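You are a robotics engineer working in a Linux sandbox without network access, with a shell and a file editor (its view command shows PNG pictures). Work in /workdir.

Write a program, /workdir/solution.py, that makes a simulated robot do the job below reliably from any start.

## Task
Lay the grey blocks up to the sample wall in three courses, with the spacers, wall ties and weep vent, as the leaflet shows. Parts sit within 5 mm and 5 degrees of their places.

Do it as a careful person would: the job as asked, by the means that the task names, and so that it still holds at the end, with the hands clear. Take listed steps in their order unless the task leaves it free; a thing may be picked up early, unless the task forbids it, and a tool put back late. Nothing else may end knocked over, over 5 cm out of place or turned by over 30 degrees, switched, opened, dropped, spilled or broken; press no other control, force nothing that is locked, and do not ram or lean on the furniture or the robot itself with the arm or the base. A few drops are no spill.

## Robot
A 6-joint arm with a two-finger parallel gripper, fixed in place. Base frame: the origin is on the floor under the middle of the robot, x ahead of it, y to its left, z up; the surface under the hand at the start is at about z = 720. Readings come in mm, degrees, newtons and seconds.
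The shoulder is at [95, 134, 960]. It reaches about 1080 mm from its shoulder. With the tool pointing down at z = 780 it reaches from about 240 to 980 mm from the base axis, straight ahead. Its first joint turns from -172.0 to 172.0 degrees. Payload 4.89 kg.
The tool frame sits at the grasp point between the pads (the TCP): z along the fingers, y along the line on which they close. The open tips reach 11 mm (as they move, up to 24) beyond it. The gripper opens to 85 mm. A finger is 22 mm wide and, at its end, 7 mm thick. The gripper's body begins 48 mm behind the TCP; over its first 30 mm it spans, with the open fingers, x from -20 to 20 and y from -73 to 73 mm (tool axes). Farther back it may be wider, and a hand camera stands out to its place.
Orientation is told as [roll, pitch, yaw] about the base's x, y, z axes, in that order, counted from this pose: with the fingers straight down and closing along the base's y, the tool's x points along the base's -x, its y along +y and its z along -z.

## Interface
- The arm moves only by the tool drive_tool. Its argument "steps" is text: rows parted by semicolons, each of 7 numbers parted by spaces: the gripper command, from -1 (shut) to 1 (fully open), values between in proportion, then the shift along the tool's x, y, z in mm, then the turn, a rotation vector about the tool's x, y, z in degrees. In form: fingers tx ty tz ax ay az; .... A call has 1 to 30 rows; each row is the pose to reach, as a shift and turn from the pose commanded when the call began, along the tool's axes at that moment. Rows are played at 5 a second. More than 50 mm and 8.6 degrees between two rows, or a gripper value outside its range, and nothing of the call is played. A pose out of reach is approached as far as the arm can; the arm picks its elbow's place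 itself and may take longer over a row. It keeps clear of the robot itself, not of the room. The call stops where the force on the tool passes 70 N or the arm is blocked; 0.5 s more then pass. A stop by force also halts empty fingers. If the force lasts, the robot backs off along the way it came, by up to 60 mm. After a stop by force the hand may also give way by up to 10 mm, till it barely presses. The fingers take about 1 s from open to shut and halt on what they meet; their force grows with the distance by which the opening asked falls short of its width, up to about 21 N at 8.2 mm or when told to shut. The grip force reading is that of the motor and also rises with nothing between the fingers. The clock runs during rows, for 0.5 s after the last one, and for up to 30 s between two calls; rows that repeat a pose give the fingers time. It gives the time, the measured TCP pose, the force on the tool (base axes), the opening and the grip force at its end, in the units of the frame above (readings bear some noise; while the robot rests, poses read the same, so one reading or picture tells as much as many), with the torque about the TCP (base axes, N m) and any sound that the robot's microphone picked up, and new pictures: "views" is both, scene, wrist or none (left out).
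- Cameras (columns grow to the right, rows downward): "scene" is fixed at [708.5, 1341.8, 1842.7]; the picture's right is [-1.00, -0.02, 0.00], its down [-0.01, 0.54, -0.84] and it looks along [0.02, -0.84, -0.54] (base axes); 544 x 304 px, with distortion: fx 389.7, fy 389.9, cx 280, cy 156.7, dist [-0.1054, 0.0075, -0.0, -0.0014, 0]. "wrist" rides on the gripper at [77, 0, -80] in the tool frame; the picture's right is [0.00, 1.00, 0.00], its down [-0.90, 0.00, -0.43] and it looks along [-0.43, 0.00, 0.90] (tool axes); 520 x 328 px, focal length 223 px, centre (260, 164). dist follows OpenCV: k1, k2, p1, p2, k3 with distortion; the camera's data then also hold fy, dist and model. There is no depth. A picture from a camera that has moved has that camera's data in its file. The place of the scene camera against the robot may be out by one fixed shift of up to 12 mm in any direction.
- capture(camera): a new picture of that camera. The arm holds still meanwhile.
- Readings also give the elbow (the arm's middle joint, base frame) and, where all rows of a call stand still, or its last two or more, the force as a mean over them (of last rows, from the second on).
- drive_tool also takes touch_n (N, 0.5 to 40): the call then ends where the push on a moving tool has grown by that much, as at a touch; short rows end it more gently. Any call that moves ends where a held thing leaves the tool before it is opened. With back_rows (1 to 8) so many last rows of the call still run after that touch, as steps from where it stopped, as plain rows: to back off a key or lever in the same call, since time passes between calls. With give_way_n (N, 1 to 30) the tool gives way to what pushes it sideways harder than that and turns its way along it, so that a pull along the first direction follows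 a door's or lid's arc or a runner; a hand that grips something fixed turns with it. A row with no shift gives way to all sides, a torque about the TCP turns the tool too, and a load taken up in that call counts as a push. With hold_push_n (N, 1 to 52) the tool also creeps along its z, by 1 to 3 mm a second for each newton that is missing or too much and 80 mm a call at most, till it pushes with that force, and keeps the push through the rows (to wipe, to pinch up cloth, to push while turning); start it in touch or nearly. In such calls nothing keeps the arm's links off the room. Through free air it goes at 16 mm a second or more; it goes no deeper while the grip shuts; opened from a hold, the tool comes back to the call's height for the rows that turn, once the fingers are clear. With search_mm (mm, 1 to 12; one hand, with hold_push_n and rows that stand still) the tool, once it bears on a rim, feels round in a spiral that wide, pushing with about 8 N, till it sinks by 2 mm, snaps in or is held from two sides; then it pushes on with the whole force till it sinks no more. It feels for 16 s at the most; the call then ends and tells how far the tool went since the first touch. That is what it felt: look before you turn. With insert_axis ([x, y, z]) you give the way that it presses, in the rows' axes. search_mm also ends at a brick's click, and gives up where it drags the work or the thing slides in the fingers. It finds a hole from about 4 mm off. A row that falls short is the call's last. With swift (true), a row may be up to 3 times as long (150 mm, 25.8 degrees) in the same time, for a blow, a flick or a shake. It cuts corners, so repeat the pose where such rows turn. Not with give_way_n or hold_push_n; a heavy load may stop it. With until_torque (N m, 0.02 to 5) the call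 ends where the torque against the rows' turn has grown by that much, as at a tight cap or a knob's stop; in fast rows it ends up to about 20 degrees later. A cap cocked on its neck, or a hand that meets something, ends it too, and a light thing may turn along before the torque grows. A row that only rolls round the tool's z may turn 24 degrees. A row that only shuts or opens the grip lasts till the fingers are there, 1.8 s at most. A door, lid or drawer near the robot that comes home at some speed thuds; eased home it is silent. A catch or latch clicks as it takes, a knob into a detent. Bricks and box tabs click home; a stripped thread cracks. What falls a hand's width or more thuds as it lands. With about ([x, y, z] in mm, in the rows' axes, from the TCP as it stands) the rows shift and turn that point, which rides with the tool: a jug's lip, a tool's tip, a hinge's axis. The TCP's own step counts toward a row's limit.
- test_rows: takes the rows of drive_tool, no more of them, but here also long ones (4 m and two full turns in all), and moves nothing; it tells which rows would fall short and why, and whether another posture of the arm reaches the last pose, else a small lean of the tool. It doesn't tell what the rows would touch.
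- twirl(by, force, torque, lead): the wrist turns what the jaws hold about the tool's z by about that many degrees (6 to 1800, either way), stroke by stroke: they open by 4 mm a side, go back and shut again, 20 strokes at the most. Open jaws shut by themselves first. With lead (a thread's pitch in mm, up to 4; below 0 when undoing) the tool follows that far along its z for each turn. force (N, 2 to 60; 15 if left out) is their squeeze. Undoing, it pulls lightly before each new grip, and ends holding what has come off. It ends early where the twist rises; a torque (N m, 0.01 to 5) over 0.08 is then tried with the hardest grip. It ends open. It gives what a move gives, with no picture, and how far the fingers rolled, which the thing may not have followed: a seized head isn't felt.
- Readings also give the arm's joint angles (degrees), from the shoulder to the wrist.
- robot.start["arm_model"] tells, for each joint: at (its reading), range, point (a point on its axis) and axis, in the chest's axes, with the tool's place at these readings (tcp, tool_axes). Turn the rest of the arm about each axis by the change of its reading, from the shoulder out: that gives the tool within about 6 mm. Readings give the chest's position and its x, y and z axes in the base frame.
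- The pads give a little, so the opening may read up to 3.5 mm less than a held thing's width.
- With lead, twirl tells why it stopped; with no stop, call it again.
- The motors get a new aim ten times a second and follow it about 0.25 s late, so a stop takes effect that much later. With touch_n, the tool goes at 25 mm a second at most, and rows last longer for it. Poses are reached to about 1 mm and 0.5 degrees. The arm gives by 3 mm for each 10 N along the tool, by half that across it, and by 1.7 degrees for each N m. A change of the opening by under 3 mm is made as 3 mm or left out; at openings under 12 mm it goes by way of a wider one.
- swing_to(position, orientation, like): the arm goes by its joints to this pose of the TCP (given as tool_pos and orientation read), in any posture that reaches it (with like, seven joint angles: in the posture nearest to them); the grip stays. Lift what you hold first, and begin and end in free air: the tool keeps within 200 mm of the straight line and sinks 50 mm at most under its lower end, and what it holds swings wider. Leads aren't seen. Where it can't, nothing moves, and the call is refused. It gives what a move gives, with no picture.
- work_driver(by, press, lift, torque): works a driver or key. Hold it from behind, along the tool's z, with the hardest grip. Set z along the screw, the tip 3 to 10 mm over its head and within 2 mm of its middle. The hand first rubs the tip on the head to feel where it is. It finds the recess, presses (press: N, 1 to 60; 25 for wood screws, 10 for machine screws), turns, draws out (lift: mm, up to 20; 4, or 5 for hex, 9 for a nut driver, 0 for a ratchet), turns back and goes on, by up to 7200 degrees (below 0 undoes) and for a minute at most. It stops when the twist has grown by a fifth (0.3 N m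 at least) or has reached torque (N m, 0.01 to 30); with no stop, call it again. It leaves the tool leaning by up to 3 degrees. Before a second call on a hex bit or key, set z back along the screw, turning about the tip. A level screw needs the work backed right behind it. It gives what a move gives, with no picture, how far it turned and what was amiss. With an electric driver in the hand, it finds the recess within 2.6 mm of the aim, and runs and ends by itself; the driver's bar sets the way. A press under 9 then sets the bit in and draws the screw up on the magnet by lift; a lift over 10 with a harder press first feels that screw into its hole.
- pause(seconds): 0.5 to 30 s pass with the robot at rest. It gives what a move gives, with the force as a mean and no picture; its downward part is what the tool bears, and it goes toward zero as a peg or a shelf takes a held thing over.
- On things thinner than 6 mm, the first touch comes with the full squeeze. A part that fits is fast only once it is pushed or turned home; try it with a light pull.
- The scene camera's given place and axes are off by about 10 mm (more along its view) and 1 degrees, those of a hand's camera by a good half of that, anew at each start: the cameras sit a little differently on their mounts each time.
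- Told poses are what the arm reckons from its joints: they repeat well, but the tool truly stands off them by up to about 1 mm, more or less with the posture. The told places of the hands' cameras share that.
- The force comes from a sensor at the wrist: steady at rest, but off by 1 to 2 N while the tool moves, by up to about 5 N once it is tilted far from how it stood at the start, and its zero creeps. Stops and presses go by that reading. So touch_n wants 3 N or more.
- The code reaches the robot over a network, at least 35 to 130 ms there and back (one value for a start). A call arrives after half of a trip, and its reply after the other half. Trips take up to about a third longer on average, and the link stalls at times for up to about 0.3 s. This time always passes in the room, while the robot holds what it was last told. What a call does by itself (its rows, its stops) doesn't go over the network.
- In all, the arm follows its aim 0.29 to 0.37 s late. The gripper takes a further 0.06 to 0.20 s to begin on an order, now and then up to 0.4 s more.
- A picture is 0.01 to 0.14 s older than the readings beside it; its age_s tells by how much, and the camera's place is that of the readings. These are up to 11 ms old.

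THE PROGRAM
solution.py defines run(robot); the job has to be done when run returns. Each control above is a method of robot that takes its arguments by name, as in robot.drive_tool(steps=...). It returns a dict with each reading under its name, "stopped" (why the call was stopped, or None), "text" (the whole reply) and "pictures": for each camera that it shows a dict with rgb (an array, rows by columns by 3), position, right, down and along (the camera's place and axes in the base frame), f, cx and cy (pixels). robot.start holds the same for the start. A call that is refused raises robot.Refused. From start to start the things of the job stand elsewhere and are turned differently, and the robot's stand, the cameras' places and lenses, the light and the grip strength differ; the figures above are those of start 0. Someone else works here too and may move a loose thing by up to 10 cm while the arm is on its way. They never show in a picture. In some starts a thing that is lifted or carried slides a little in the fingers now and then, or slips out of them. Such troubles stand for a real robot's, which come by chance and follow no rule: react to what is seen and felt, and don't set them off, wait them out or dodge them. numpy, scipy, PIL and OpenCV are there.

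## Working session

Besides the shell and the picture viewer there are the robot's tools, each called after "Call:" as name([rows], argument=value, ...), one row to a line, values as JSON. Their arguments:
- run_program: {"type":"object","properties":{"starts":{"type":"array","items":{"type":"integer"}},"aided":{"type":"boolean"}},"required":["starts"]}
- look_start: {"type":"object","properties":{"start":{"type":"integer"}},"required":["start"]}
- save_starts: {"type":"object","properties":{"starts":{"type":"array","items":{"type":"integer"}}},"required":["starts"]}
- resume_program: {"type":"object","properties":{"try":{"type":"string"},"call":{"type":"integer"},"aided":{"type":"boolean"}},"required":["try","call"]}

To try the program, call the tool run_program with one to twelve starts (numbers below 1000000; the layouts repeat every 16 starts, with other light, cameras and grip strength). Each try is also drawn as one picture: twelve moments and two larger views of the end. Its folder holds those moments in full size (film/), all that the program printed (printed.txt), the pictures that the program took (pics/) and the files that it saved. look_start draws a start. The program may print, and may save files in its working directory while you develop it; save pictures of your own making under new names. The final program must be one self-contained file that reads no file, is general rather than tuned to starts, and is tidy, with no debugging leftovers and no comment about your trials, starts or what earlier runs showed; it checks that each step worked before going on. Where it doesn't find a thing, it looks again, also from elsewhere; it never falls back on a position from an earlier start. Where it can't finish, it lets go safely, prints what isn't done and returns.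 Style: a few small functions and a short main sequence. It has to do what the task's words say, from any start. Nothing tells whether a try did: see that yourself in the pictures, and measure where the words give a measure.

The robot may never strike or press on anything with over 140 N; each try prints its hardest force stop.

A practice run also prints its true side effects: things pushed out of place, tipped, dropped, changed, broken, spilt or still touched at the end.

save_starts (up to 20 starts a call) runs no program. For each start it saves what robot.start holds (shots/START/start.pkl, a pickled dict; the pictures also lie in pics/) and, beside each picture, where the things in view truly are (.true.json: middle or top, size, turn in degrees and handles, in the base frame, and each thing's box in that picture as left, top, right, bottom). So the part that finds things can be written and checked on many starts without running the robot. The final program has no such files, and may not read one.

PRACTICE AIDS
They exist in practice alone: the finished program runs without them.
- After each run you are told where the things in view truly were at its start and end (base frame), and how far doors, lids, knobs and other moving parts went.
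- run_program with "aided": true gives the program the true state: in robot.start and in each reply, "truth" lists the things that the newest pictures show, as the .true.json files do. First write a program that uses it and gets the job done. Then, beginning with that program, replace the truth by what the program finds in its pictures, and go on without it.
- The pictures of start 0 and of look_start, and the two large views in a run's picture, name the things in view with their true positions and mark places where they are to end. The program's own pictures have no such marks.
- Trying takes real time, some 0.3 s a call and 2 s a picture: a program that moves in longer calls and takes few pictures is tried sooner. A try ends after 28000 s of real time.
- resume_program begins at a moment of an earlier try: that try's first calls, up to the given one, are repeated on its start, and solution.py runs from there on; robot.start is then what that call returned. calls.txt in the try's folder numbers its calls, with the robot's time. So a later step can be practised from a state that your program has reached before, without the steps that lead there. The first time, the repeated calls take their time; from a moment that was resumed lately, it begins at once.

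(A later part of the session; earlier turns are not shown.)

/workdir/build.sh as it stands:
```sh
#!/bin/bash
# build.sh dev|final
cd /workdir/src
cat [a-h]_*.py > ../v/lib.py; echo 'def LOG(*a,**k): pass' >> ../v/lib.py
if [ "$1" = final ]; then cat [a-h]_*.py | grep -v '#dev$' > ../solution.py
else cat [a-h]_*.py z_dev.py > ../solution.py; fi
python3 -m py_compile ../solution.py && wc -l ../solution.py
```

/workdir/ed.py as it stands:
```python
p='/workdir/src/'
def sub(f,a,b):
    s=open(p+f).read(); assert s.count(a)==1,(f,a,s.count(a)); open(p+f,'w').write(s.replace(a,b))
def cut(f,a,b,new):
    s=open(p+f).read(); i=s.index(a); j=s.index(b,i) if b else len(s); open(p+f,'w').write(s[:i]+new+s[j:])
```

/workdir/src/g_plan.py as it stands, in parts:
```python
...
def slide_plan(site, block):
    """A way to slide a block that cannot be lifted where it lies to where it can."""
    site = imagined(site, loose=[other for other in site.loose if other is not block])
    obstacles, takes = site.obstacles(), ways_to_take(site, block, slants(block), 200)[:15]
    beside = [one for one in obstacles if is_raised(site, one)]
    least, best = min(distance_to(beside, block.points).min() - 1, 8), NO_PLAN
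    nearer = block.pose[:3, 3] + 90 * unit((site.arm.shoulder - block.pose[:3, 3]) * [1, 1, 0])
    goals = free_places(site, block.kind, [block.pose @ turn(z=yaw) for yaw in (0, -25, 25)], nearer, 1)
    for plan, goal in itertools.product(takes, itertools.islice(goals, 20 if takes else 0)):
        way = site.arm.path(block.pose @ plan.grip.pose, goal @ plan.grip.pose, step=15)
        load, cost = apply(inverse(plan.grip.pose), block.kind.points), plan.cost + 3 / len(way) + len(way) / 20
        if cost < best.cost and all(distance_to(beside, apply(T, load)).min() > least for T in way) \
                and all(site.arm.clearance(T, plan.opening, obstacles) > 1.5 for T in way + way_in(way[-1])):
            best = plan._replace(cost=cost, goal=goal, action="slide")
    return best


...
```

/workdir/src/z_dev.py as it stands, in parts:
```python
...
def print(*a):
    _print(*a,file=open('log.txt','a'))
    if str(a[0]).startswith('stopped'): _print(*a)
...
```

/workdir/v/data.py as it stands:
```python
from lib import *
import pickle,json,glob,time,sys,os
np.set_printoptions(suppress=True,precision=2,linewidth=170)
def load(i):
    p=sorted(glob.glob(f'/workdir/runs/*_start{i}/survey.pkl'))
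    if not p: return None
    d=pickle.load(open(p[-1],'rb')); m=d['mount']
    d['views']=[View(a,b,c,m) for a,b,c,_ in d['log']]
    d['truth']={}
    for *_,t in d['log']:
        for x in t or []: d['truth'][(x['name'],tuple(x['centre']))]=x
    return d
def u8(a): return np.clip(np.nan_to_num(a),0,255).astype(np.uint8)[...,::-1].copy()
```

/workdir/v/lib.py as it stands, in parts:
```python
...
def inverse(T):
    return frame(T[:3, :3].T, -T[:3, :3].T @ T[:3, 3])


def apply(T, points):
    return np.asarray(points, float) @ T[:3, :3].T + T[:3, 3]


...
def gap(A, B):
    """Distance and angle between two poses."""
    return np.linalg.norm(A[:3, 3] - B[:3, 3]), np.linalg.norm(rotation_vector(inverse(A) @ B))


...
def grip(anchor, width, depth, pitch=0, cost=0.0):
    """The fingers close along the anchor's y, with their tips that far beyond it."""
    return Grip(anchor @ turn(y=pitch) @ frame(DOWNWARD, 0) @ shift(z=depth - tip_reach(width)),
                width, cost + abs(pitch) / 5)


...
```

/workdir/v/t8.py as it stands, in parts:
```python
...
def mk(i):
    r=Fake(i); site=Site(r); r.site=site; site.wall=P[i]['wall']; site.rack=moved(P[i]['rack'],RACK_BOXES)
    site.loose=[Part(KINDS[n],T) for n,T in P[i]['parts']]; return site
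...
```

```bash
cd /workdir && python3 - <<'E'
from ed import *
sub('g_plan.py','''        load, cost = apply(inverse(plan.grip.pose), block.kind.points), plan.cost + 3 / len(way) + len(way) / 20
''','''        load = apply(inverse(plan.grip.pose), block.kind.points)
        cost = plan.cost + np.linalg.norm(goal[:3, 3] - nearer) / 60 + gap(block.pose, goal)[1] / 15
''')
E
./build.sh dev; tail -8 v/m1.txt; ls runs/018_start37 runs/018_start37/film; cat runs/018_start37/printed.txt | cut -c1-300 | head; cd v; OMP_NUM_THREADS=1 python3 mc.py 2 0 5 15
```

```text
1425 ../solution.py
   0 slide block at [-308.  233.    0.] cost 16.6 gripcost 12.8 open 85 tilt 23
   slide 0 block [-308.  233.] 142 -> [-360.  190.] 167 roll 16 x 24
5 laid 19 rows 1816 51s
   15 lay spacer at [247. 216.   0.] cost 15.0 gripcost 8.8 open 76 tilt 44
   16 lay tie at [442. 134.  36.] cost 18.2 gripcost 15.0 open 21 tilt 4
   17 slide block at [-393.  -44.    0.] cost 10.9 gripcost 9.2 open 82 tilt 10
   slide 17 block [-393.  -44.] -1 -> [-390.   10.] -26 roll 1 x -72
6 laid 19 rows 1722 34s
runs/018_start37:
calls.txt
events.pkl
film
film.png
log.txt
pics
printed.txt
solution.py

runs/018_start37/film:
00_0s.png
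01_26s.png
02_77s.png
03_107s.png
04_138s.png
05_205s.png
06_256s.png
07_354s.png
08_447s.png
09_552s.png
10_772s.png
11_822s.png
   aside spacer [-150. -170.    0.]
   aside spacer [330. 250.   0.]
   0 slide block at [-309.  233.    0.] cost 16.3 gripcost 12.8 open 85 tilt 23
   slide 0 block [-309.  233.] 144 -> [-330.  190.] 144 roll 16 x 24
5 laid 19 rows 1885 51s
   aside spacer [-180. -170.    0.]
   aside spacer [ 240. -170.    0.]
   0 slide block at [-318.  226.    0.] cost 16.5 gripcost 11.6 open 85 tilt 19
   slide 0 block [-318.  226.] 162 -> [-330.  190.] 137 roll 9 x 17
   1 slide block at [-486.  135.    0.] cost 14.7 gripcost 11.7 open 85 tilt 21
   slide 1 block [-486.  135.] 88 -> [-390.  130.] 88 roll 9 x -88
15 laid 19 rows 1801 50s
```

```bash
cd /workdir/v; tail -3 m1.txt; OMP_NUM_THREADS=1 timeout 300 python3 mc.py 1 0 7; cd ..; rm -rf src_021; cp -r src src_021; ./build.sh dev
```

```text
   1 slide block at [-437.  262.    0.] cost 13.7 gripcost 10.7 open 83 tilt 22
   slide 1 block [-437.  262.] 98 -> [-420.  190.] 123 roll 3 x -89
7 laid 19 rows 1832 38s
   1 slide block at [-299.  273.    0.] cost 11.0 gripcost 8.9 open 82 tilt 8
   slide 1 block [-299.  273.] 78 -> [-330.  190.] 78 roll -1 x -66
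   1 slide block at [-437.  262.    0.] cost 14.5 gripcost 10.8 open 83 tilt 22
   slide 1 block [-437.  262.] 98 -> [-450.  130.] 98 roll -3 x -82
7 laid 19 rows 1849 41s
1425 ../solution.py
```

Call:
run_program(starts=[48,49,50,51,52,55,57,58,59,61,62,63])

```text
start 48: the program ran to its end; ended at 2941 s after 1303 calls; force stops 0; side effects: none; picture: runs/021_start48/film.png
truly, at the start (base frame, mm): slim block middle [863.0, 158.0, 748.0], turned -138.0 degrees; slim block middle [344.0, -306.0, 748.0], turned -131.0 degrees; joint spacer middle [760.0, -39.0, 739.0], turned -144.0 degrees; joint spacer middle [726.0, 66.0, 739.0], turned -127.0 degrees; joint spacer middle [638.0, 0.0, 739.0], turned -152.0 degrees; joint spacer middle [661.0, -105.0, 739.0], turned -27.0 degrees; slim half block middle [358.0, -472.0, 748.0], turned -145.0 degrees; slim block middle [919.0, 71.0, 748.0], turned -131.0 degrees; slim half block middle [631.0, -659.0, 748.0], turned -52.0 degrees; joint spacer middle [557.0, -119.0, 739.0], turned 19.0 degrees; joint spacer middle [492.0, -289.0, 739.0], turned -48.0 degrees; joint spacer middle [444.0, -202.0, 739.0], turned -43.0 degrees; joint spacer middle [582.0, -229.0, 739.0], turned -107.0 degrees; slim block middle [984.0, -14.0, 748.0], turned -131.0 degrees; slim block middle [1089.0, -138.0, 748.0], turned -135.0 degrees; wall tie middle [539.0, -739.0, 723.0], turned -74.0 degrees
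truly, at the end (base frame, mm): slim block middle [863.0, 158.0, 748.0], turned -138.0 degrees; slim block middle [579.0, -306.0, 756.0], turned -135.0 degrees; joint spacer middle [543.0, -342.0, 857.0], turned 164.0 degrees; slim half block middle [759.0, -126.0, 823.0], turned -135.0 degrees; slim block middle [651.0, -233.0, 823.0], turned -135.0 degrees; slim half block middle [544.0, -341.0, 823.0], turned 46.0 degrees; joint spacer middle [759.0, -126.0, 857.0], turned 20.0 degrees; joint spacer middle [616.0, -269.0, 857.0], turned -43.0 degrees; joint spacer middle [688.0, -199.0, 857.0], turned -108.0 degrees; slim block middle [724.0, -160.0, 756.0], turned -135.0 degrees; slim block middle [1027.0, -99.0, 748.0], turned -139.0 degrees; wall tie middle [609.0, -336.0, 773.0], turned -135.0 degrees; wall tie middle [752.0, -190.0, 773.0], turned -135.0 degrees; wall tie middle [584.0, -504.0, 723.0], turned 54.0 degrees; weep vent middle [654.0, -236.0, 760.0], turned -136.0 degrees; leaflet middle [896.0, -469.0, 973.0], turned -137.0 degrees
stopped: the tie could not be laid; not laid: tie, block, block

start 49: the program ran to its end; ended at 752 s after 441 calls; force stops 0; side effects: none; picture: runs/021_start49/film.png
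truly, at the start (base frame, mm): slim block middle [878.0, 170.0, 748.0], turned -130.0 degrees; slim block middle [231.0, -425.0, 748.0], turned 39.0 degrees; joint spacer middle [722.0, 84.0, 739.0], turned -125.0 degrees; joint spacer middle [879.0, -92.0, 739.0], turned -61.0 degrees; joint spacer middle [700.0, -70.0, 739.0], turned 49.0 degrees; joint spacer middle [604.0, -98.0, 739.0], turned -132.0 degrees; slim half block middle [433.0, -382.0, 748.0], turned -133.0 degrees; slim block middle [923.0, 80.0, 748.0], turned -138.0 degrees; slim half block middle [320.0, -489.0, 748.0], turned -78.0 degrees; joint spacer middle [664.0, 6.0, 739.0], turned 41.0 degrees; joint spacer middle [600.0, -211.0, 739.0], turned -172.0 degrees; joint spacer middle [483.0, -285.0, 739.0], turned -106.0 degrees; joint spacer middle [377.0, -323.0, 739.0], turned 4.0 degrees; slim block middle [999.0, 38.0, 748.0], turned -135.0 degrees; slim block middle [1009.0, -106.0, 748.0], turned 59.0 degrees; wall tie middle [448.0, -603.0, 740.0], turned 109.0 degrees
truly, at the end (base frame, mm): slim block middle [723.0, -161.0, 756.0], turned -135.0 degrees; slim block middle [578.0, -306.0, 756.0], turned 45.0 degrees; joint spacer middle [543.0, -341.0, 857.0], turned -106.0 degrees; slim half block middle [758.0, -125.0, 823.0], turned -134.0 degrees; slim block middle [722.0, -162.0, 890.0], turned -135.0 degrees; slim half block middle [544.0, -340.0, 823.0], turned -135.0 degrees; joint spacer middle [614.0, -269.0, 857.0], turned -4.0 degrees; joint spacer middle [686.0, -198.0, 857.0], turned 51.0 degrees; slim block middle [579.0, -305.0, 890.0], turned -135.0 degrees; slim block middle [651.0, -234.0, 823.0], turned 45.0 degrees; wall tie middle [679.0, -262.0,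 840.0], turned -135.0 degrees; wall tie middle [752.0, -191.0, 773.0], turned -135.0 degrees; wall tie middle [608.0, -334.0, 773.0], turned -135.0 degrees; leaflet middle [881.0, -494.0, 973.0], turned -135.0 degrees

start 50: the program ran to its end; ended at 1742 s after 843 calls; force stops 0; side effects: none; picture: runs/021_start50/film.png
truly, at the start (base frame, mm): slim block middle [767.0, 103.0, 748.0], turned -126.0 degrees; slim block middle [188.0, -488.0, 748.0], turned -132.0 degrees; joint spacer middle [764.0, -86.0, 739.0], turned 118.0 degrees; joint spacer middle [596.0, -212.0, 739.0], turned 53.0 degrees; joint spacer middle [654.0, -88.0, 739.0], turned -129.0 degrees; joint spacer middle [353.0, -285.0, 739.0], turned -178.0 degrees; slim half block middle [325.0, -534.0, 748.0], turned -117.0 degrees; slim block middle [867.0, 17.0, 748.0], turned -133.0 degrees; slim half block middle [238.0, -629.0, 748.0], turned -106.0 degrees; joint spacer middle [468.0, -154.0, 739.0], turned 5.0 degrees; joint spacer middle [494.0, -314.0, 739.0], turned -14.0 degrees; joint spacer middle [286.0, -356.0, 739.0], turned -147.0 degrees; joint spacer middle [403.0, -357.0, 739.0], turned -51.0 degrees; slim block middle [922.0, -64.0, 748.0], turned -135.0 degrees; slim block middle [1007.0, -184.0, 748.0], turned -134.0 degrees; wall tie middle [459.0, -475.0, 733.0], turned 159.0 degrees
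truly, at the end (base frame, mm): slim block middle [580.0, -303.0, 823.0], turned -135.0 degrees; slim block middle [508.0, -376.0, 756.0], turned -135.0 degrees; joint spacer middle [472.0, -411.0, 857.0], turned -173.0 degrees; joint spacer middle [544.0, -340.0, 857.0], turned -179.0 degrees; slim half block middle [688.0, -195.0, 823.0], turned -135.0 degrees; slim block middle [867.0, 17.0, 748.0], turned -133.0 degrees; slim half block middle [472.0, -410.0, 823.0], turned -135.0 degrees; joint spacer middle [616.0, -268.0, 857.0], turned 5.0 degrees; joint spacer middle [687.0, -197.0, 857.0], turned -107.0 degrees; slim block middle [652.0, -231.0, 756.0], turned -135.0 degrees; slim block middle [1007.0, -184.0, 748.0], turned -134.0 degrees; weep vent middle [582.0, -306.0, 760.0], turned -135.0 degrees
stopped: the tie could not be laid; not laid: tie, block, block

start 51: the program ran to its end; ended at 1203 s after 696 calls; force stops 0; side effects: none; picture: runs/021_start51/film.png
truly, at the start (base frame, mm): slim block middle [850.0, 192.0, 748.0], turned -131.0 degrees; slim block middle [309.0, -331.0, 748.0], turned -135.0 degrees; joint spacer middle [679.0, 60.0, 739.0], turned -31.0 degrees; joint spacer middle [734.0, 0.0, 739.0], turned 130.0 degrees; joint spacer middle [647.0, -27.0, 739.0], turned -168.0 degrees; joint spacer middle [580.0, -113.0, 739.0], turned -120.0 degrees; slim half block middle [388.0, -374.0, 748.0], turned 59.0 degrees; slim block middle [932.0, 126.0, 748.0], turned -122.0 degrees; slim half block middle [308.0, -491.0, 748.0], turned 63.0 degrees; joint spacer middle [562.0, -224.0, 739.0], turned 151.0 degrees; joint spacer middle [648.0, -161.0, 739.0], turned -90.0 degrees; joint spacer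 middle [429.0, -223.0, 739.0], turned 96.0 degrees; joint spacer middle [498.0, -339.0, 739.0], turned 172.0 degrees; slim block middle [981.0, 18.0, 748.0], turned 38.0 degrees; slim block middle [1116.0, -151.0, 748.0], turned 162.0 degrees; wall tie middle [455.0, -568.0, 740.0], turned -135.0 degrees
truly, at the end (base frame, mm): slim block middle [686.0, -199.0, 823.0], turned -135.0 degrees; slim block middle [758.0, -125.0, 890.0], turned -135.0 degrees; joint spacer middle [650.0, -234.0, 857.0], turned -74.0 degrees; joint spacer middle [577.0, -305.0, 857.0], turned 84.0 degrees; slim half block middle [577.0, -306.0, 823.0], turned 45.0 degrees; slim block middle [613.0, -271.0, 756.0], turned -135.0 degrees; slim half block middle [795.0, -90.0, 823.0], turned 44.0 degrees; slim block middle [759.0, -126.0, 756.0], turned 45.0 degrees; slim block middle [1184.0, -121.0, 748.0], turned 169.0 degrees
stopped: the block could not be laid; not laid: block

start 52: the program ran to its end; ended at 770 s after 452 calls; force stops 0; side effects: none; picture: runs/021_start52/film.png
truly, at the start (base frame, mm): slim block middle [887.0, 159.0, 748.0], turned 42.0 degrees; slim block middle [281.0, -462.0, 748.0], turned -131.0 degrees; joint spacer middle [735.0, -49.0, 739.0], turned 63.0 degrees; joint spacer middle [958.0, -183.0, 739.0], turned 165.0 degrees; joint spacer middle [435.0, -339.0, 739.0], turned 55.0 degrees; joint spacer middle [660.0, -149.0, 739.0], turned 144.0 degrees; slim half block middle [416.0, -482.0, 748.0], turned -140.0 degrees; slim block middle [895.0, 27.0, 748.0], turned 44.0 degrees; slim half block middle [330.0, -561.0, 748.0], turned 171.0 degrees; joint spacer middle [530.0, -192.0, 739.0], turned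 -168.0 degrees; joint spacer middle [551.0, -320.0, 739.0], turned 130.0 degrees; joint spacer middle [482.0, -409.0, 739.0], turned -150.0 degrees; joint spacer middle [602.0, -512.0, 739.0], turned 22.0 degrees; slim block middle [958.0, -30.0, 748.0], turned -131.0 degrees; slim block middle [1106.0, -176.0, 748.0], turned -138.0 degrees; wall tie middle [505.0, -589.0, 740.0], turned -135.0 degrees
truly, at the end (base frame, mm): slim block middle [757.0, -197.0, 890.0], turned 45.0 degrees; slim block middle [614.0, -341.0, 890.0], turned -135.0 degrees; joint spacer middle [579.0, -376.0, 857.0], turned 120.0 degrees; slim half block middle [579.0, -376.0, 823.0], turned -135.0 degrees; slim block middle [686.0, -268.0, 823.0], turned 45.0 degrees; slim half block middle [794.0, -161.0, 823.0], turned -135.0 degrees; slim block middle [757.0, -196.0, 756.0], turned -135.0 degrees; slim block middle [614.0, -341.0, 756.0], turned -135.0 degrees; wall tie middle [786.0, -226.0, 773.0], turned -135.0 degrees; wall tie middle [643.0, -371.0, 773.0], turned -135.0 degrees; wall tie middle [715.0, -299.0, 840.0], turned -135.0 degrees; leaflet middle [921.0, -503.0, 973.0], turned -135.0 degrees

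start 55: the program ran to its end; ended at 718 s after 411 calls; force stops 0; side effects: none; picture: runs/021_start55/film.png
truly, at the start (base frame, mm): slim block middle [895.0, 39.0, 748.0], turned -135.0 degrees; slim block middle [204.0, -472.0, 748.0], turned -139.0 degrees; joint spacer middle [418.0, -258.0, 739.0], turned 144.0 degrees; joint spacer middle [775.0, -94.0, 739.0], turned -76.0 degrees; joint spacer middle [664.0, -62.0, 739.0], turned -53.0 degrees; joint spacer middle [587.0, -178.0, 739.0], turned 153.0 degrees; slim half block middle [335.0, -514.0, 748.0], turned -1.0 degrees; slim block middle [1021.0, -251.0, 748.0], turned 123.0 degrees; slim half block middle [243.0, -596.0, 748.0], turned 132.0 degrees; joint spacer middle [477.0, -195.0, 739.0], turned -123.0 degrees; joint spacer middle [489.0, -309.0, 739.0], turned -169.0 degrees; joint spacer middle [316.0, -334.0, 739.0], turned 109.0 degrees; joint spacer middle [408.0, -379.0, 739.0], turned 52.0 degrees; slim block middle [957.0, -18.0, 748.0], turned -128.0 degrees; slim block middle [1111.0, -143.0, 748.0], turned 144.0 degrees; wall tie middle [455.0, -593.0, 740.0], turned 33.0 degrees
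truly, at the end (base frame, mm): slim block middle [614.0, -268.0, 823.0], turned -135.0 degrees; slim block middle [686.0, -195.0, 890.0], turned -135.0 degrees; joint spacer middle [579.0, -305.0, 857.0], turned 144.0 degrees; slim half block middle [721.0, -161.0, 823.0], turned 45.0 degrees; slim block middle [542.0, -341.0, 890.0], turned 45.0 degrees; slim half block middle [507.0, -377.0, 823.0], turned -135.0 degrees; slim block middle [687.0, -196.0, 756.0], turned -135.0 degrees; slim block middle [543.0, -342.0, 756.0], turned 45.0 degrees; wall tie middle [573.0, -371.0, 773.0], turned -135.0 degrees; wall tie middle [643.0, -298.0, 840.0], turned -135.0 degrees; weep vent middle [620.0, -272.0, 760.0], turned -135.0 degrees; leaflet middle [870.0, -498.0, 973.0], turned -133.0 degrees

start 57: the program ran to its end; ended at 631 s after 389 calls; force stops 0; side effects: none; picture: runs/021_start57/film.png
truly, at the start (base frame, mm): slim block middle [751.0, 145.0, 748.0], turned -130.0 degrees; slim block middle [138.0, -457.0, 748.0], turned -134.0 degrees; joint spacer middle [639.0, -93.0, 739.0], turned -59.0 degrees; joint spacer middle [533.0, -94.0, 739.0], turned 130.0 degrees; joint spacer middle [690.0, -28.0, 739.0], turned 33.0 degrees; joint spacer middle [383.0, -250.0, 739.0], turned 115.0 degrees; slim half block middle [274.0, -477.0, 748.0], turned -113.0 degrees; slim block middle [843.0, -5.0, 748.0], turned 48.0 degrees; slim half block middle [158.0, -567.0, 748.0], turned 43.0 degrees; joint spacer middle [406.0, -133.0, 739.0], turned 7.0 degrees; joint spacer middle [257.0, -366.0, 739.0], turned 35.0 degrees; joint spacer middle [318.0, -309.0, 739.0], turned -108.0 degrees; joint spacer middle [350.0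, -396.0, 739.0], turned 78.0 degrees; slim block middle [1025.0, -46.0, 748.0], turned -53.0 degrees; slim block middle [895.0, -172.0, 748.0], turned -116.0 degrees; wall tie middle [444.0, -660.0, 731.0], turned 17.0 degrees
truly, at the end (base frame, mm): slim block middle [545.0, -268.0, 823.0], turned -135.0 degrees; slim block middle [472.0, -341.0, 756.0], turned -135.0 degrees; joint spacer middle [508.0, -304.0, 857.0], turned 115.0 degrees; slim half block middle [437.0, -376.0, 823.0], turned -135.0 degrees; slim block middle [616.0, -195.0, 756.0], turned 45.0 degrees; slim half block middle [652.0, -160.0, 823.0], turned 45.0 degrees; slim block middle [473.0, -340.0, 890.0], turned -135.0 degrees; slim block middle [616.0, -196.0, 890.0], turned -135.0 degrees; wall tie middle [573.0, -298.0, 840.0], turned -135.0 degrees; wall tie middle [502.0, -371.0, 773.0], turned -135.0 degrees; leaflet middle [792.0, -525.0, 973.0], turned -134.0 degrees

start 58: the program ran to its end; ended at 1 s after 1 calls; force stops 0; side effects: none; picture: runs/021_start58/film.png
truly, at the start (base frame, mm): slim block middle [601.0, 81.0, 748.0], turned -124.0 degrees; slim block middle [12.0, -528.0, 748.0], turned -139.0 degrees; joint spacer middle [508.0, -56.0, 739.0], turned -133.0 degrees; joint spacer middle [622.0, -226.0, 739.0], turned -31.0 degrees; joint spacer middle [569.0, -152.0, 739.0], turned -158.0 degrees; joint spacer middle [150.0, -404.0, 739.0], turned 139.0 degrees; slim half block middle [163.0, -563.0, 748.0], turned -155.0 degrees; slim block middle [676.0, -15.0, 748.0], turned -132.0 degrees; slim half block middle [58.0, -636.0, 748.0], turned 91.0 degrees; joint spacer middle [386.0, -234.0, 739.0], turned 136.0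 degrees; joint spacer middle [308.0, -324.0, 739.0], turned 45.0 degrees; joint spacer middle [214.0, -463.0, 739.0], turned 142.0 degrees; slim block middle [760.0, -86.0, 748.0], turned -136.0 degrees; slim block middle [789.0, -202.0, 748.0], turned 59.0 degrees; wall tie middle [313.0, -516.0, 726.0], turned 122.0 degrees; wall tie middle [172.0, -709.0, 740.0], turned -135.0 degrees
truly, at the end (base frame, mm): slim block middle [601.0, 81.0, 748.0], turned -124.0 degrees; slim block middle [12.0, -528.0, 748.0], turned -139.0 degrees; joint spacer middle [508.0, -56.0, 739.0], turned -133.0 degrees; joint spacer middle [622.0, -226.0, 739.0], turned -31.0 degrees; joint spacer middle [569.0, -152.0, 739.0], turned -158.0 degrees; joint spacer middle [150.0, -404.0, 739.0], turned 139.0 degrees; slim half block middle [163.0, -563.0, 748.0], turned -155.0 degrees; slim block middle [676.0, -15.0, 748.0], turned -132.0 degrees; slim half block middle [58.0, -636.0, 748.0], turned 91.0 degrees; joint spacer middle [386.0, -234.0, 739.0], turned 136.0 degrees; joint spacer middle [308.0, -324.0, 739.0], turned 45.0 degrees; joint spacer middle [214.0, -463.0, 739.0], turned 142.0 degrees; slim block middle [760.0, -86.0, 748.0], turned -136.0 degrees; slim block middle [789.0, -202.0, 748.0], turned 59.0 degrees; wall tie middle [313.0, -516.0, 726.0], turned 122.0 degrees; wall tie middle [172.0, -709.0, 740.0], turned -135.0 degrees
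stopped: the arm fell short; not laid: block, block, vent, spacer, spacer, spacer, spacer, tie, tie, block, half block, half block, spacer, spacer, spacer, spacer, tie, block, block

start 59: the program ran to its end; ended at 871 s after 490 calls; force stops 0; side effects: none; picture: runs/021_start59/film.png
truly, at the start (base frame, mm): slim block middle [842.0, 112.0, 748.0], turned 44.0 degrees; slim block middle [260.0, -454.0, 748.0], turned -132.0 degrees; joint spacer middle [930.0, -243.0, 739.0], turned 130.0 degrees; joint spacer middle [737.0, 1.0, 739.0], turned -141.0 degrees; joint spacer middle [684.0, -76.0, 739.0], turned -155.0 degrees; joint spacer middle [489.0, -347.0, 739.0], turned -37.0 degrees; slim half block middle [352.0, -501.0, 748.0], turned -171.0 degrees; slim block middle [873.0, 1.0, 748.0], turned -132.0 degrees; slim half block middle [286.0, -614.0, 748.0], turned -110.0 degrees; joint spacer middle [615.0, -228.0, 739.0], turned -122.0 degrees; joint spacer middle [531.0, -249.0, 739.0], turned 42.0 degrees; joint spacer middle [483.0, -468.0, 739.0], turned 41.0 degrees; joint spacer middle [445.0, -289.0, 739.0], turned -53.0 degrees; slim block middle [967.0, -57.0, 748.0], turned -134.0 degrees; slim block middle [1071.0, -204.0, 748.0], turned 104.0 degrees; wall tie middle [604.0, -682.0, 723.0], turned -67.0 degrees
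truly, at the end (base frame, mm): slim block middle [722.0, -232.0, 890.0], turned 45.0 degrees; slim block middle [579.0, -375.0, 890.0], turned -135.0 degrees; joint spacer middle [542.0, -412.0, 857.0], turned 86.0 degrees; joint spacer middle [615.0, -339.0, 857.0], turned 175.0 degrees; slim block middle [650.0, -304.0, 823.0], turned -135.0 degrees; slim half block middle [543.0, -412.0, 823.0], turned -135.0 degrees; slim block middle [724.0, -232.0, 756.0], turned -135.0 degrees; slim block middle [578.0, -377.0, 756.0], turned -135.0 degrees; wall tie middle [608.0, -405.0, 773.0], turned -135.0 degrees; wall tie middle [679.0, -333.0, 840.0], turned -135.0 degrees; leaflet middle [885.0, -567.0, 973.0], turned -132.0 degrees

start 61: the program ran to its end; ended at 778 s after 451 calls; force stops 0; side effects: none; picture: runs/021_start61/film.png
truly, at the start (base frame, mm): slim block middle [690.0, 31.0, 748.0], turned -140.0 degrees; slim block middle [193.0, -513.0, 748.0], turned -134.0 degrees; joint spacer middle [582.0, -80.0, 739.0], turned -132.0 degrees; joint spacer middle [514.0, -283.0, 739.0], turned -45.0 degrees; joint spacer middle [827.0, -255.0, 739.0], turned 117.0 degrees; joint spacer middle [600.0, -213.0, 739.0], turned 63.0 degrees; slim half block middle [285.0, -558.0, 748.0], turned -141.0 degrees; slim block middle [805.0, -36.0, 748.0], turned -139.0 degrees; slim half block middle [216.0, -657.0, 748.0], turned -127.0 degrees; joint spacer middle [413.0, -340.0, 739.0], turned 92.0 degrees; joint spacer middle [456.0, -580.0, 739.0], turned 100.0 degrees; joint spacer middle [441.0, -250.0, 739.0], turned -31.0 degrees; joint spacer middle [378.0, -493.0, 739.0], turned 17.0 degrees; slim block middle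 [887.0, -83.0, 748.0], turned -137.0 degrees; slim block middle [987.0, -284.0, 748.0], turned 86.0 degrees; wall tie middle [363.0, -660.0, 740.0], turned -135.0 degrees
truly, at the end (base frame, mm): slim block middle [617.0, -267.0, 756.0], turned -135.0 degrees; slim block middle [472.0, -412.0, 756.0], turned -135.0 degrees; joint spacer middle [508.0, -375.0, 857.0], turned 73.0 degrees; slim half block middle [652.0, -231.0, 823.0], turned -135.0 degrees; slim block middle [544.0, -339.0, 823.0], turned -135.0 degrees; slim half block middle [437.0, -447.0, 823.0], turned -135.0 degrees; slim block middle [617.0, -267.0, 890.0], turned -135.0 degrees; slim block middle [473.0, -412.0, 890.0], turned 45.0 degrees; wall tie middle [502.0, -441.0, 773.0], turned -134.0 degrees; weep vent middle [548.0, -343.0, 760.0], turned -135.0 degrees; leaflet middle [801.0, -574.0, 973.0], turned -134.0 degrees

start 62: the program ran to its end; ended at 767 s after 436 calls; force stops 0; side effects: none; picture: runs/021_start62/film.png
truly, at the start (base frame, mm): slim block middle [846.0, 263.0, 748.0], turned -124.0 degrees; slim block middle [303.0, -277.0, 748.0], turned -139.0 degrees; joint spacer middle [795.0, 41.0, 739.0], turned -26.0 degrees; joint spacer middle [909.0, -70.0, 739.0], turned 23.0 degrees; joint spacer middle [728.0, 158.0, 739.0], turned 4.0 degrees; joint spacer middle [646.0, -25.0, 739.0], turned -56.0 degrees; slim half block middle [206.0, -419.0, 748.0], turned 40.0 degrees; slim block middle [897.0, 159.0, 748.0], turned 38.0 degrees; slim half block middle [325.0, -451.0, 748.0], turned -118.0 degrees; joint spacer middle [492.0, -141.0, 739.0], turned -45.0 degrees; joint spacer middle [616.0, -462.0, 739.0], turned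 -66.0 degrees; joint spacer middle [416.0, -181.0, 739.0], turned -148.0 degrees; joint spacer middle [385.0, -342.0, 739.0], turned -107.0 degrees; slim block middle [979.0, 71.0, 748.0], turned -151.0 degrees; slim block middle [1040.0, -73.0, 748.0], turned -127.0 degrees; wall tie middle [506.0, -289.0, 726.0], turned 166.0 degrees
truly, at the end (base frame, mm): slim block middle [724.0, -90.0, 756.0], turned -135.0 degrees; slim block middle [578.0, -235.0, 756.0], turned -135.0 degrees; joint spacer middle [543.0, -270.0, 857.0], turned -19.0 degrees; slim half block middle [760.0, -54.0, 823.0], turned 44.0 degrees; slim block middle [651.0, -162.0, 823.0], turned 45.0 degrees; slim half block middle [544.0, -269.0, 823.0], turned -135.0 degrees; slim block middle [579.0, -235.0, 890.0], turned -135.0 degrees; slim block middle [723.0, -91.0, 890.0], turned -135.0 degrees; wall tie middle [751.0, -120.0, 773.0], turned -135.0 degrees; wall tie middle [680.0, -192.0, 840.0], turned -135.0 degrees; wall tie middle [608.0, -264.0, 773.0], turned -135.0 degrees; leaflet middle [895.0, -394.0, 973.0], turned -136.0 degrees

start 63: the program ran to its end; ended at 839 s after 469 calls; force stops 0; side effects: none; picture: runs/021_start63/film.png
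truly, at the start (base frame, mm): slim block middle [816.0, 218.0, 748.0], turned -125.0 degrees; slim block middle [230.0, -344.0, 748.0], turned 59.0 degrees; joint spacer middle [766.0, 52.0, 739.0], turned 102.0 degrees; joint spacer middle [694.0, -49.0, 739.0], turned -105.0 degrees; joint spacer middle [570.0, -16.0, 739.0], turned 7.0 degrees; joint spacer middle [887.0, -5.0, 739.0], turned 7.0 degrees; slim half block middle [325.0, -414.0, 748.0], turned 16.0 degrees; slim block middle [893.0, 136.0, 748.0], turned -139.0 degrees; slim half block middle [255.0, -495.0, 748.0], turned 138.0 degrees; joint spacer middle [428.0, -299.0, 739.0], turned -14.0 degrees; joint spacer middle [463.0, -153.0, 739.0], turned 143.0 degrees; joint spacer middle [494.0, -221.0, 739.0], turned 132.0 degrees; joint spacer middle [572.0, -167.0, 739.0], turned -67.0 degrees; slim block middle [1090.0, 86.0, 748.0], turned 133.0 degrees; slim block middle [1036.0, -97.0, 748.0], turned 27.0 degrees; wall tie middle [469.0, -483.0, 740.0], turned -135.0 degrees
truly, at the end (base frame, mm): slim block middle [578.0, -234.0, 756.0], turned -135.0 degrees; slim block middle [722.0, -90.0, 890.0], turned 45.0 degrees; slim half block middle [757.0, -55.0, 823.0], turned 45.0 degrees; slim block middle [651.0, -163.0, 823.0], turned -135.0 degrees; slim half block middle [542.0, -269.0, 823.0], turned -135.0 degrees; joint spacer middle [614.0, -197.0, 857.0], turned -67.0 degrees; slim block middle [579.0, -234.0, 890.0], turned 45.0 degrees; slim block middle [722.0, -91.0, 756.0], turned 45.0 degrees; wall tie middle [608.0, -263.0, 773.0], turned -135.0 degrees; wall tie middle [680.0, -193.0, 840.0], turned -135.0 degrees; leaflet middle [882.0, -425.0, 973.0], turned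 -133.0 degrees
```

```bash
cd /workdir/v; for s in 48 50; do python3 lg.py 021_start$s 20 | cut -c1-135 | head -48; done
```

```text
== 021_start48 stopped: the
   [44 t82] tie near 240 138 [np.float64(0.35), np.float64(0.35), np.float64(0.35), np.float64(0.35)]
   [51 t100] tie near 240 138 [np.float64(0.34), np.float64(0.34)]
   [58 t119] tie near 240 138 [np.float64(0.44), np.float64(0.32)]
   [58] survey B(-427,-
   [58 t119] plan set aside spacer [ 45. -52.   0.] cost 7.5 open 76 tilt 0 to [ 450. -170.    0.]
   [90 t177] plan slide block [-378.  244.    0.] cost 16.1 open 85 tilt 22 to [-360.  160.    0.]
   looking again: the arm fell short
   [125 t251] tie near 241 138 [np.float64(0.34), np.float64(0.33), np.float64(0.3)]
   [125] survey B(-427,
   154 confirm vent q0.4 at 290.1 100.1 3.8 | -0.1 -0.1 90.2 d 0.5 0.3 0.0 0.0 0.0 -0.1
   163 held vent q0.35 at -1.6 5.7 12.9 | 0.6 0.3 89.7 d -0.5 0.8 0.2 0.5 -0.0 0.1
   175 held spacer q0.22 at -152.7 0.5 86.1 | -0.1 -0.5 134.9 d 0.3 0.3 0.4 -0.2 -0.2 0.0
   192 held spacer q0.22 at -51.0 -0.5 84.4 | 1.0 0.2 134.9 d 0.1 0.7 -0.5 1.0 0.4 -0.0
   [241 t461] plan lay tie [248.  21.  30.] cost 14.3 open 63 tilt 20 to [-102.   95.   68.]
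   250 held tie q0.28 at -103.0 94.4 121.6 | 2.8 -1.1 90.0 d -0.1 0.9 0.1 2.5 -1.2 -0.3
   looking again: stopped in row 9: the arm was blocked (forearm on something outside); the commanded pose is now the measured o
   [287 t558] tie near 498 442 [np.float64(0.31), np.float64(0.3), np.float64(0.29)]
   [293 t572] tie near 241 138 [np.float64(0.33), np.float64(0.33), np.float64(0.33)]
   [300 t590] tie near 241 138 [np.float64(0.34), np.float64(0.34), np.float64(0.3)]
   [307 t609] tie near 241 138 [np.float64(0.34), np.float64(0.34)]
   [307] survey B(-427,
   [313 t623] is_laid tie q0.00 at 99.5 96.5 66.9 | 0.0 -0.1 90.1 d 1.8 2.1 -0.7 0.0 -0.1 0.1
   looking again: stopped in row 11: the arm was blocked (forearm on something outside); the commanded pose is now the measured 
   [347 t701] tie near 241 138 [np.float64(0.31), np.float64(0.29)]
   [354 t719] tie near 241 138 [np.float64(0.32), np.float64(0.32)]
   [361 t738] tie near 241 138 [np.float64(0.34), np.float64(0.32)]
   [368 t757] tie near 241 138 [np.float64(0.33), np.float64(0.33), np.float64(0.33), np.float64(0.3)]
   [375 t776] tie near 241 138 [np.float64(0.33), np.float64(0.33), np.float64(0.29)]
   [375] survey B(-427,
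   [381 t791] is_laid tie q-0.01 at 101.4 93.7 67.7 | 0.0 -0.0 90.3 d -1.0 0.2 0.2 0.0 -0.0 0.3
   looking again: stopped in row 11: the arm was blocked (forearm on something outside); the commanded pose is now the measured 
   [415 t868] tie near 240 138 [np.float64(0.34), np.float64(0.34)]
   [422 t886] tie near 240 138 [np.float64(0.43), np.float64(0.33), np.float64(0.33), np.float64(0.28), np.float64(0.28)]
   [422] survey B(-427,
   428 confirm tie q0.01 at 373.0 257.6 139.0 | 45.9 46.4 -58.5 d 0.0 0.5 -0.8 1.3 0.7 1.1
   looking again: the tie is not where it was
   [454 t957] tie near 241 139 [np.float64(0.34), np.float64(0.31)]
   [461 t976] tie near 241 139 [np.float64(0.3), np.float64(0.29), np.float64(0.29)]
   [468 t995] tie near 241 139 [np.float64(0.34)]
   [468] survey B(-427,
   [474 t1009] is_laid tie q-0.00 at 101.7 97.0 66.9 | -0.1 0.3 90.3 d 2.3 -0.1 -0.6 -0.1 0.3 0.3
   [481 t1027] plan lay tie [395. 301.  31.] cost 12.9 open 63 tilt 0 to [102.  95.  68.]
   looking again: stopped in row 9: the arm was blocked (forearm on something outside); the commanded pose is now the measured o
   [508 t1086] tie near 241 138 [np.float64(0.32), np.float64(0.32), np.float64(0.3)]
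   [515 t1105] tie near 241 138 [np.float64(0.34), np.float64(0.34)]
   [522 t1123] tie near 241 138 [np.float64(0.33)]
   [522 t1123] tie near -557 400 []
== 021_start50 stopped: the
   [44 t84] tie near 389 191 [np.float64(0.47)]
   [44] survey B(-431,-
   [50 t108] plan set aside tie [255.  57.  31.] cost 5.2 open 63 tilt 2 to [-108. -170.   32.]
   [65 t141] plan set aside spacer [-76. -54.   0.] cost 6.4 open 76 tilt 0 to [  60. -170.    0.]
   [80 t173] plan set aside spacer [ 68. -54.   0.] cost 6.6 open 76 tilt 0 to [ -90. -110.    0.]
   looking again: stopped in row 6: the held thing left the tool; the commanded pose is now the measured one
   [118 t254] tie near 390 191 [np.float64(0.47)]
   [118] survey B(-420,
   [171 t348] down stoppe[-0.4 -0.3 -5.6]
   [273 t539] plan lay tie [349. 197.  32.] cost 17.2 open 31 tilt 16 to [102.  95.  68.]
   looking again: stopped in row 6: the held thing left the tool; the commanded pose is now the measured one
   [309 t608] tie near 506 175 [np.float64(0.46)]
   [315 t623] tie near 506 175 [np.float64(0.44)]
   [315] survey B(-420,
   [321 t640] plan set aside tie [491. 138.  46.] cost 18.5 open 63 tilt 11 to [ 360. -182.   32.]
   looking again: the tie cannot be taken where it lies
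   [503 t973] tie near -254 317 []
   [503] survey B(-387,
   [509 t996] is_laid tie q-0.00 at -0.6 93.7 134.9 | 0.1 0.0 89.9 d -1.0 0.6 0.7 0.1 0.0 -0.1
   looking again: no tie is to be seen
   [535 t1052] tie near -591 -249 []
   [541 t1066] tie near -601 -250 []
   [541 t1066] tie near -509 417 []
   [544 t1077] tie near 585 331 [np.float64(0.44)]
   [544] survey B(-431,
   looking again: the tie cannot be taken where it lies
   [570 t1132] tie near 473 39 [np.float64(0.29), np.float64(0.29)]
   [576 t1146] tie near 472 38 [np.float64(0.28)]
   [582 t1162] tie near 438 30 [np.float64(0.3), np.float64(0.3), np.float64(0.3), np.float64(0.29), np.float64(0.29)]
   [588 t1176] tie near 372 157 [np.float64(0.36), np.float64(0.36)]
   [594 t1188] tie near -38 -48 [np.float64(0.31), np.float64(0.31), np.float64(0.3), np.float64(0.3)]
   [600 t1198] tie near -38 -50 [np.float64(0.37)]
   [600] survey B(-431,
   looking again: the tie cannot be taken where it lies
   [620] survey B(-431,
   [626 t1250] is_laid tie q-0.01 at -0.9 93.6 134.1 | 0.0 -0.0 90.1 d -1.1 0.9 -0.1 0.0 -0.0 0.1
   looking again: no tie is to be seen
   [652 t1307] tie near -563 -238 []
   [658 t1321] tie near -580 -242 []
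   [658 t1321] tie near 584 361 []
   [658] survey B(-387,
   [664 t1335] is_laid tie q-0.01 at -0.1 94.0 133.9 | 0.0 0.2 90.1 d -0.7 0.1 -0.3 0.0 0.2 0.1
   looking again: no tie is to be seen
   [690 t1393] tie near 445 30 [np.float64(0.29), np.float64(0.29), np.float64(0.28), np.float64(0.28)]
   [696 t1409] tie near 466 39 []
   [702 t1424] tie near 466 39 []
   [708 t1439] tie near 388 187 [np.float64(0.41), np.float64(0.39), np.float64(0.39), np.float64(0.39)]
```

```bash
cd /workdir/v; for s in 51 58; do python3 lg.py 021_start$s 200 | cut -c1-200 | head -30; done
```

```text
== 021_start51 stopped: the
   [38] survey B(-361,55), B(-403,-56), B(-392,-160), B(361,-173), B(-337,270), H(335,-86), H(475,-60), s(233,-33), s(-173,-106), s(199,-164), s(106,-69), s(1,-54), s(-177,-188), s(-93,-148), s(15,-13
   [38 t57] plan set aside spacer [  1. -54.   0.] cost 6.7 open 76 tilt 0 to [ 120. -140.    0.]
   looking again: stopped in row 7: the held thing left the tool; the commanded pose is now the measured one
   [84] survey B(-352,55), B(-403,-56), B(361,-173), B(-392,-161), B(-337,270), H(335,-86), H(475,-60), s(233,-33), s(199,-164), s(-173,-106), s(-177,-188), s(-93,-148), s(106,-69), s(15,-135), s(122,
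   [101 t171] plan slide block [-337.  270.    0.] cost 14.2 open 84 tilt 21 to [-330.  160.    0.]
   106 confirm block q0.06 at -337.4 270.2 -0.0 | 0.0 0.0 118.0 d 0.0 -0.3 0.0 0.0 0.0 0.7
   looking again: the block is not where it was
   [128] survey B(-403,-56), B(-392,-160), B(-407,297), B(361,-173), H(335,-86), H(475,-60), s(233,-33), s(-173,-106), s(106,-69), s(199,-164), s(-93,-148), s(-178,-188), s(121,-141), s(14,-135), vent
   [164 t283] down stoppe[ 0.   0.3 -6.1]
   253 held tie q0.28 at -100.8 94.0 119.1 | -0.9 1.5 89.9 d -0.5 -0.8 -1.5 -0.9 1.6 -0.3
   276 held tie q0.3 at 102.4 92.4 119.0 | -1.3 -0.7 89.9 d -0.6 -1.1 -1.6 -1.4 -0.9 -0.3
   293 held block q0.56 at 0.6 0.9 101.0 | -0.1 -0.3 0.3 d 0.6 -0.3 -5.8 -0.3 -0.4 0.0
   looking again: stopped in row 7: the held thing left the tool; the commanded pose is now the measured one
   [348] survey B(-407,296), B(360,-173), H(334,-91), s(-173,-106), s(-93,-148), s(-178,-188), s(14,-135), tie(277,289,t14)
   looking again: the block cannot be taken where it lies
   [495] survey B(-407,296)
   looking again: the block cannot be taken where it lies
   [515] survey B(-407,297)
   looking again: the block cannot be taken where it lies
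   [535] survey B(-407,296)
   stopped: the block could not be laid; not laid: block
   min q {'spacer': 0.27, 'block': 0.06, 'vent': 0.52, 'tie': 0.28, 'half block': 0.5}
== 021_start58 stopped: the
   stopped: the arm fell short; not laid: block, block, vent, spacer, spacer, spacer, spacer, tie, tie, block, half block, half 
   min q {}
```

```bash
cd /workdir/v; grep -n "" ../runs/021_start48/log.txt | sed -n '/plan slide/,+6p' | cut -c1-150 | head -9; grep -B4 -m2 "forearm" ../runs/021_start48/log.txt | cut -c1-170; sed -n '256,268p' ../runs/021_start48/calls.txt; python3 - <<'E'
from t8 import *
s=mk(10); print(s.robot.start['tool_pos'],s.robot.start['orientation'],s.robot.start['joint angles'])
for i in sorted(P): print(i,mk(i).robot.start['tool_pos'],end='; ')
E
```

```text
19:[90 t177] plan slide block [-378.  244.    0.] cost 16.1 open 85 tilt 22 to [-360.  160.    0.]
20:[92 t183] confirm block q0.54 at -376.9 243.3 0.0 | 0.0 0.0 -0.0 d 0.6 -0.6 0.0 0.0 0.0 0.3
21:[95 t187] confirm block q0.50 at -377.0 243.2 0.0 | 0.0 0.0 -0.2 d -0.1 -0.1 0.0 0.0 0.0 -0.1
22:[96 t189] shut 64.3 of 66
23:looking again: the arm fell short
24:[125 t251] tie near 241 138 [np.float64(0.34), np.float64(0.33), np.float64(0.3)]
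25:[125 t251] survey block(-427,-126), block(-405,-25), block(-361,172), block(296,-178), half block(316,287), half block(376,-38), spacer(-215,-60), 
150:[623 t1341] plan slide half block [316. 287.   0.] cost 16.5 open 85 tilt 22 to [330. 250.   0.]
151:[625 t1348] confirm half block q0.51 at 316.0 287.1 0.0 | 0.0 0.0 82.9 d -0.2 0.1 0.0 0.0 0.0 -0.8
[255 t490] held tie q0.41 at -102.1 95.3 67.8 | 1.6 0.8 89.9 d 0.1 0.5 -0.3 1.4 0.6 0.4
[258 t494] confirm tie q0.45 at -102.3 95.1 67.5 | 0.0 0.0 89.8 d 0.4 0.7 -0.0 0.0 0.0 -0.2
[264 t509] confirm tie q0.52 at 394.8 301.1 30.7 | -0.1 -14.6 151.2 d 0.0 0.3 -0.5 0.1 0.0 -0.0
[264 t509] plan lay tie [395. 301.  31.] cost 9.6 open 63 tilt 0 to [102.  95.  68.]
looking again: stopped in row 9: the arm was blocked (forearm on something outside); the commanded pose is now the measured one
--
[307 t609] survey block(-427,-126), block(-405,-25), block(-361,172), half block(316,287), half block(376,-38), spacer(-156,-173), spacer(450,-171), spacer(-15,-147), spa
[313 t623] is_laid tie q0.00 at 99.5 96.5 66.9 | 0.0 -0.1 90.1 d 1.8 2.1 -0.7 0.0 -0.1 0.1
[320 t640] confirm tie q0.51 at 394.9 300.8 31.2 | 0.2 -14.9 151.4 d -0.1 0.5 -0.1 0.2 0.2 -0.2
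[320 t640] plan lay tie [395. 301.  31.] cost 10.2 open 63 tilt 15 to [102.  95.  68.]
looking again: stopped in row 11: the arm was blocked (forearm on something outside); the commanded pose is now the measured one
256 492.2 s drive_tool
257 493.7 s drive_tool
258 493.8 s capture
259 500.8 s drive_tool
260 500.9 s capture
261 504.2 s drive_tool
262 504.3 s capture
263 508.7 s drive_tool
264 508.8 s capture
265 513.4 s drive_tool
266 519.4 s drive_tool
267 519.5 s capture
268 521.8 s drive_tool
[279.5, -399.4, 1077.9] [0.0, 0.0, 0.0] [-78.3, -7.0, 0.0, 106.0, 99.1, 90.0, -78.3]
0 [560.2, 8.9, 1099.4]; 1 [447.9, -269.0, 1089.4]; 2 [558.7, -200.3, 1104.3]; 3 [346.9, -432.3, 1136.9]; 4 [568.3, -198.9, 1063.5]; 5 [545.7, -128.2, 1135.9]; 6 [616.6, -149.8, 1131.0]; 7 [540.6, 6.8, 1117.2]; 8 [635.6, -3.4, 1078.1]; 9 [500.5, -306.2, 1116.5]; 10 [279.5, -399.4, 1077.9]; 11 [550.8, -103.9, 1140.5]; 13 [554.1, -204.9, 1092.5]; 14 [557.6, -55.7, 1139.0]; 15 [415.9, -137.9, 1088.8]; 
```

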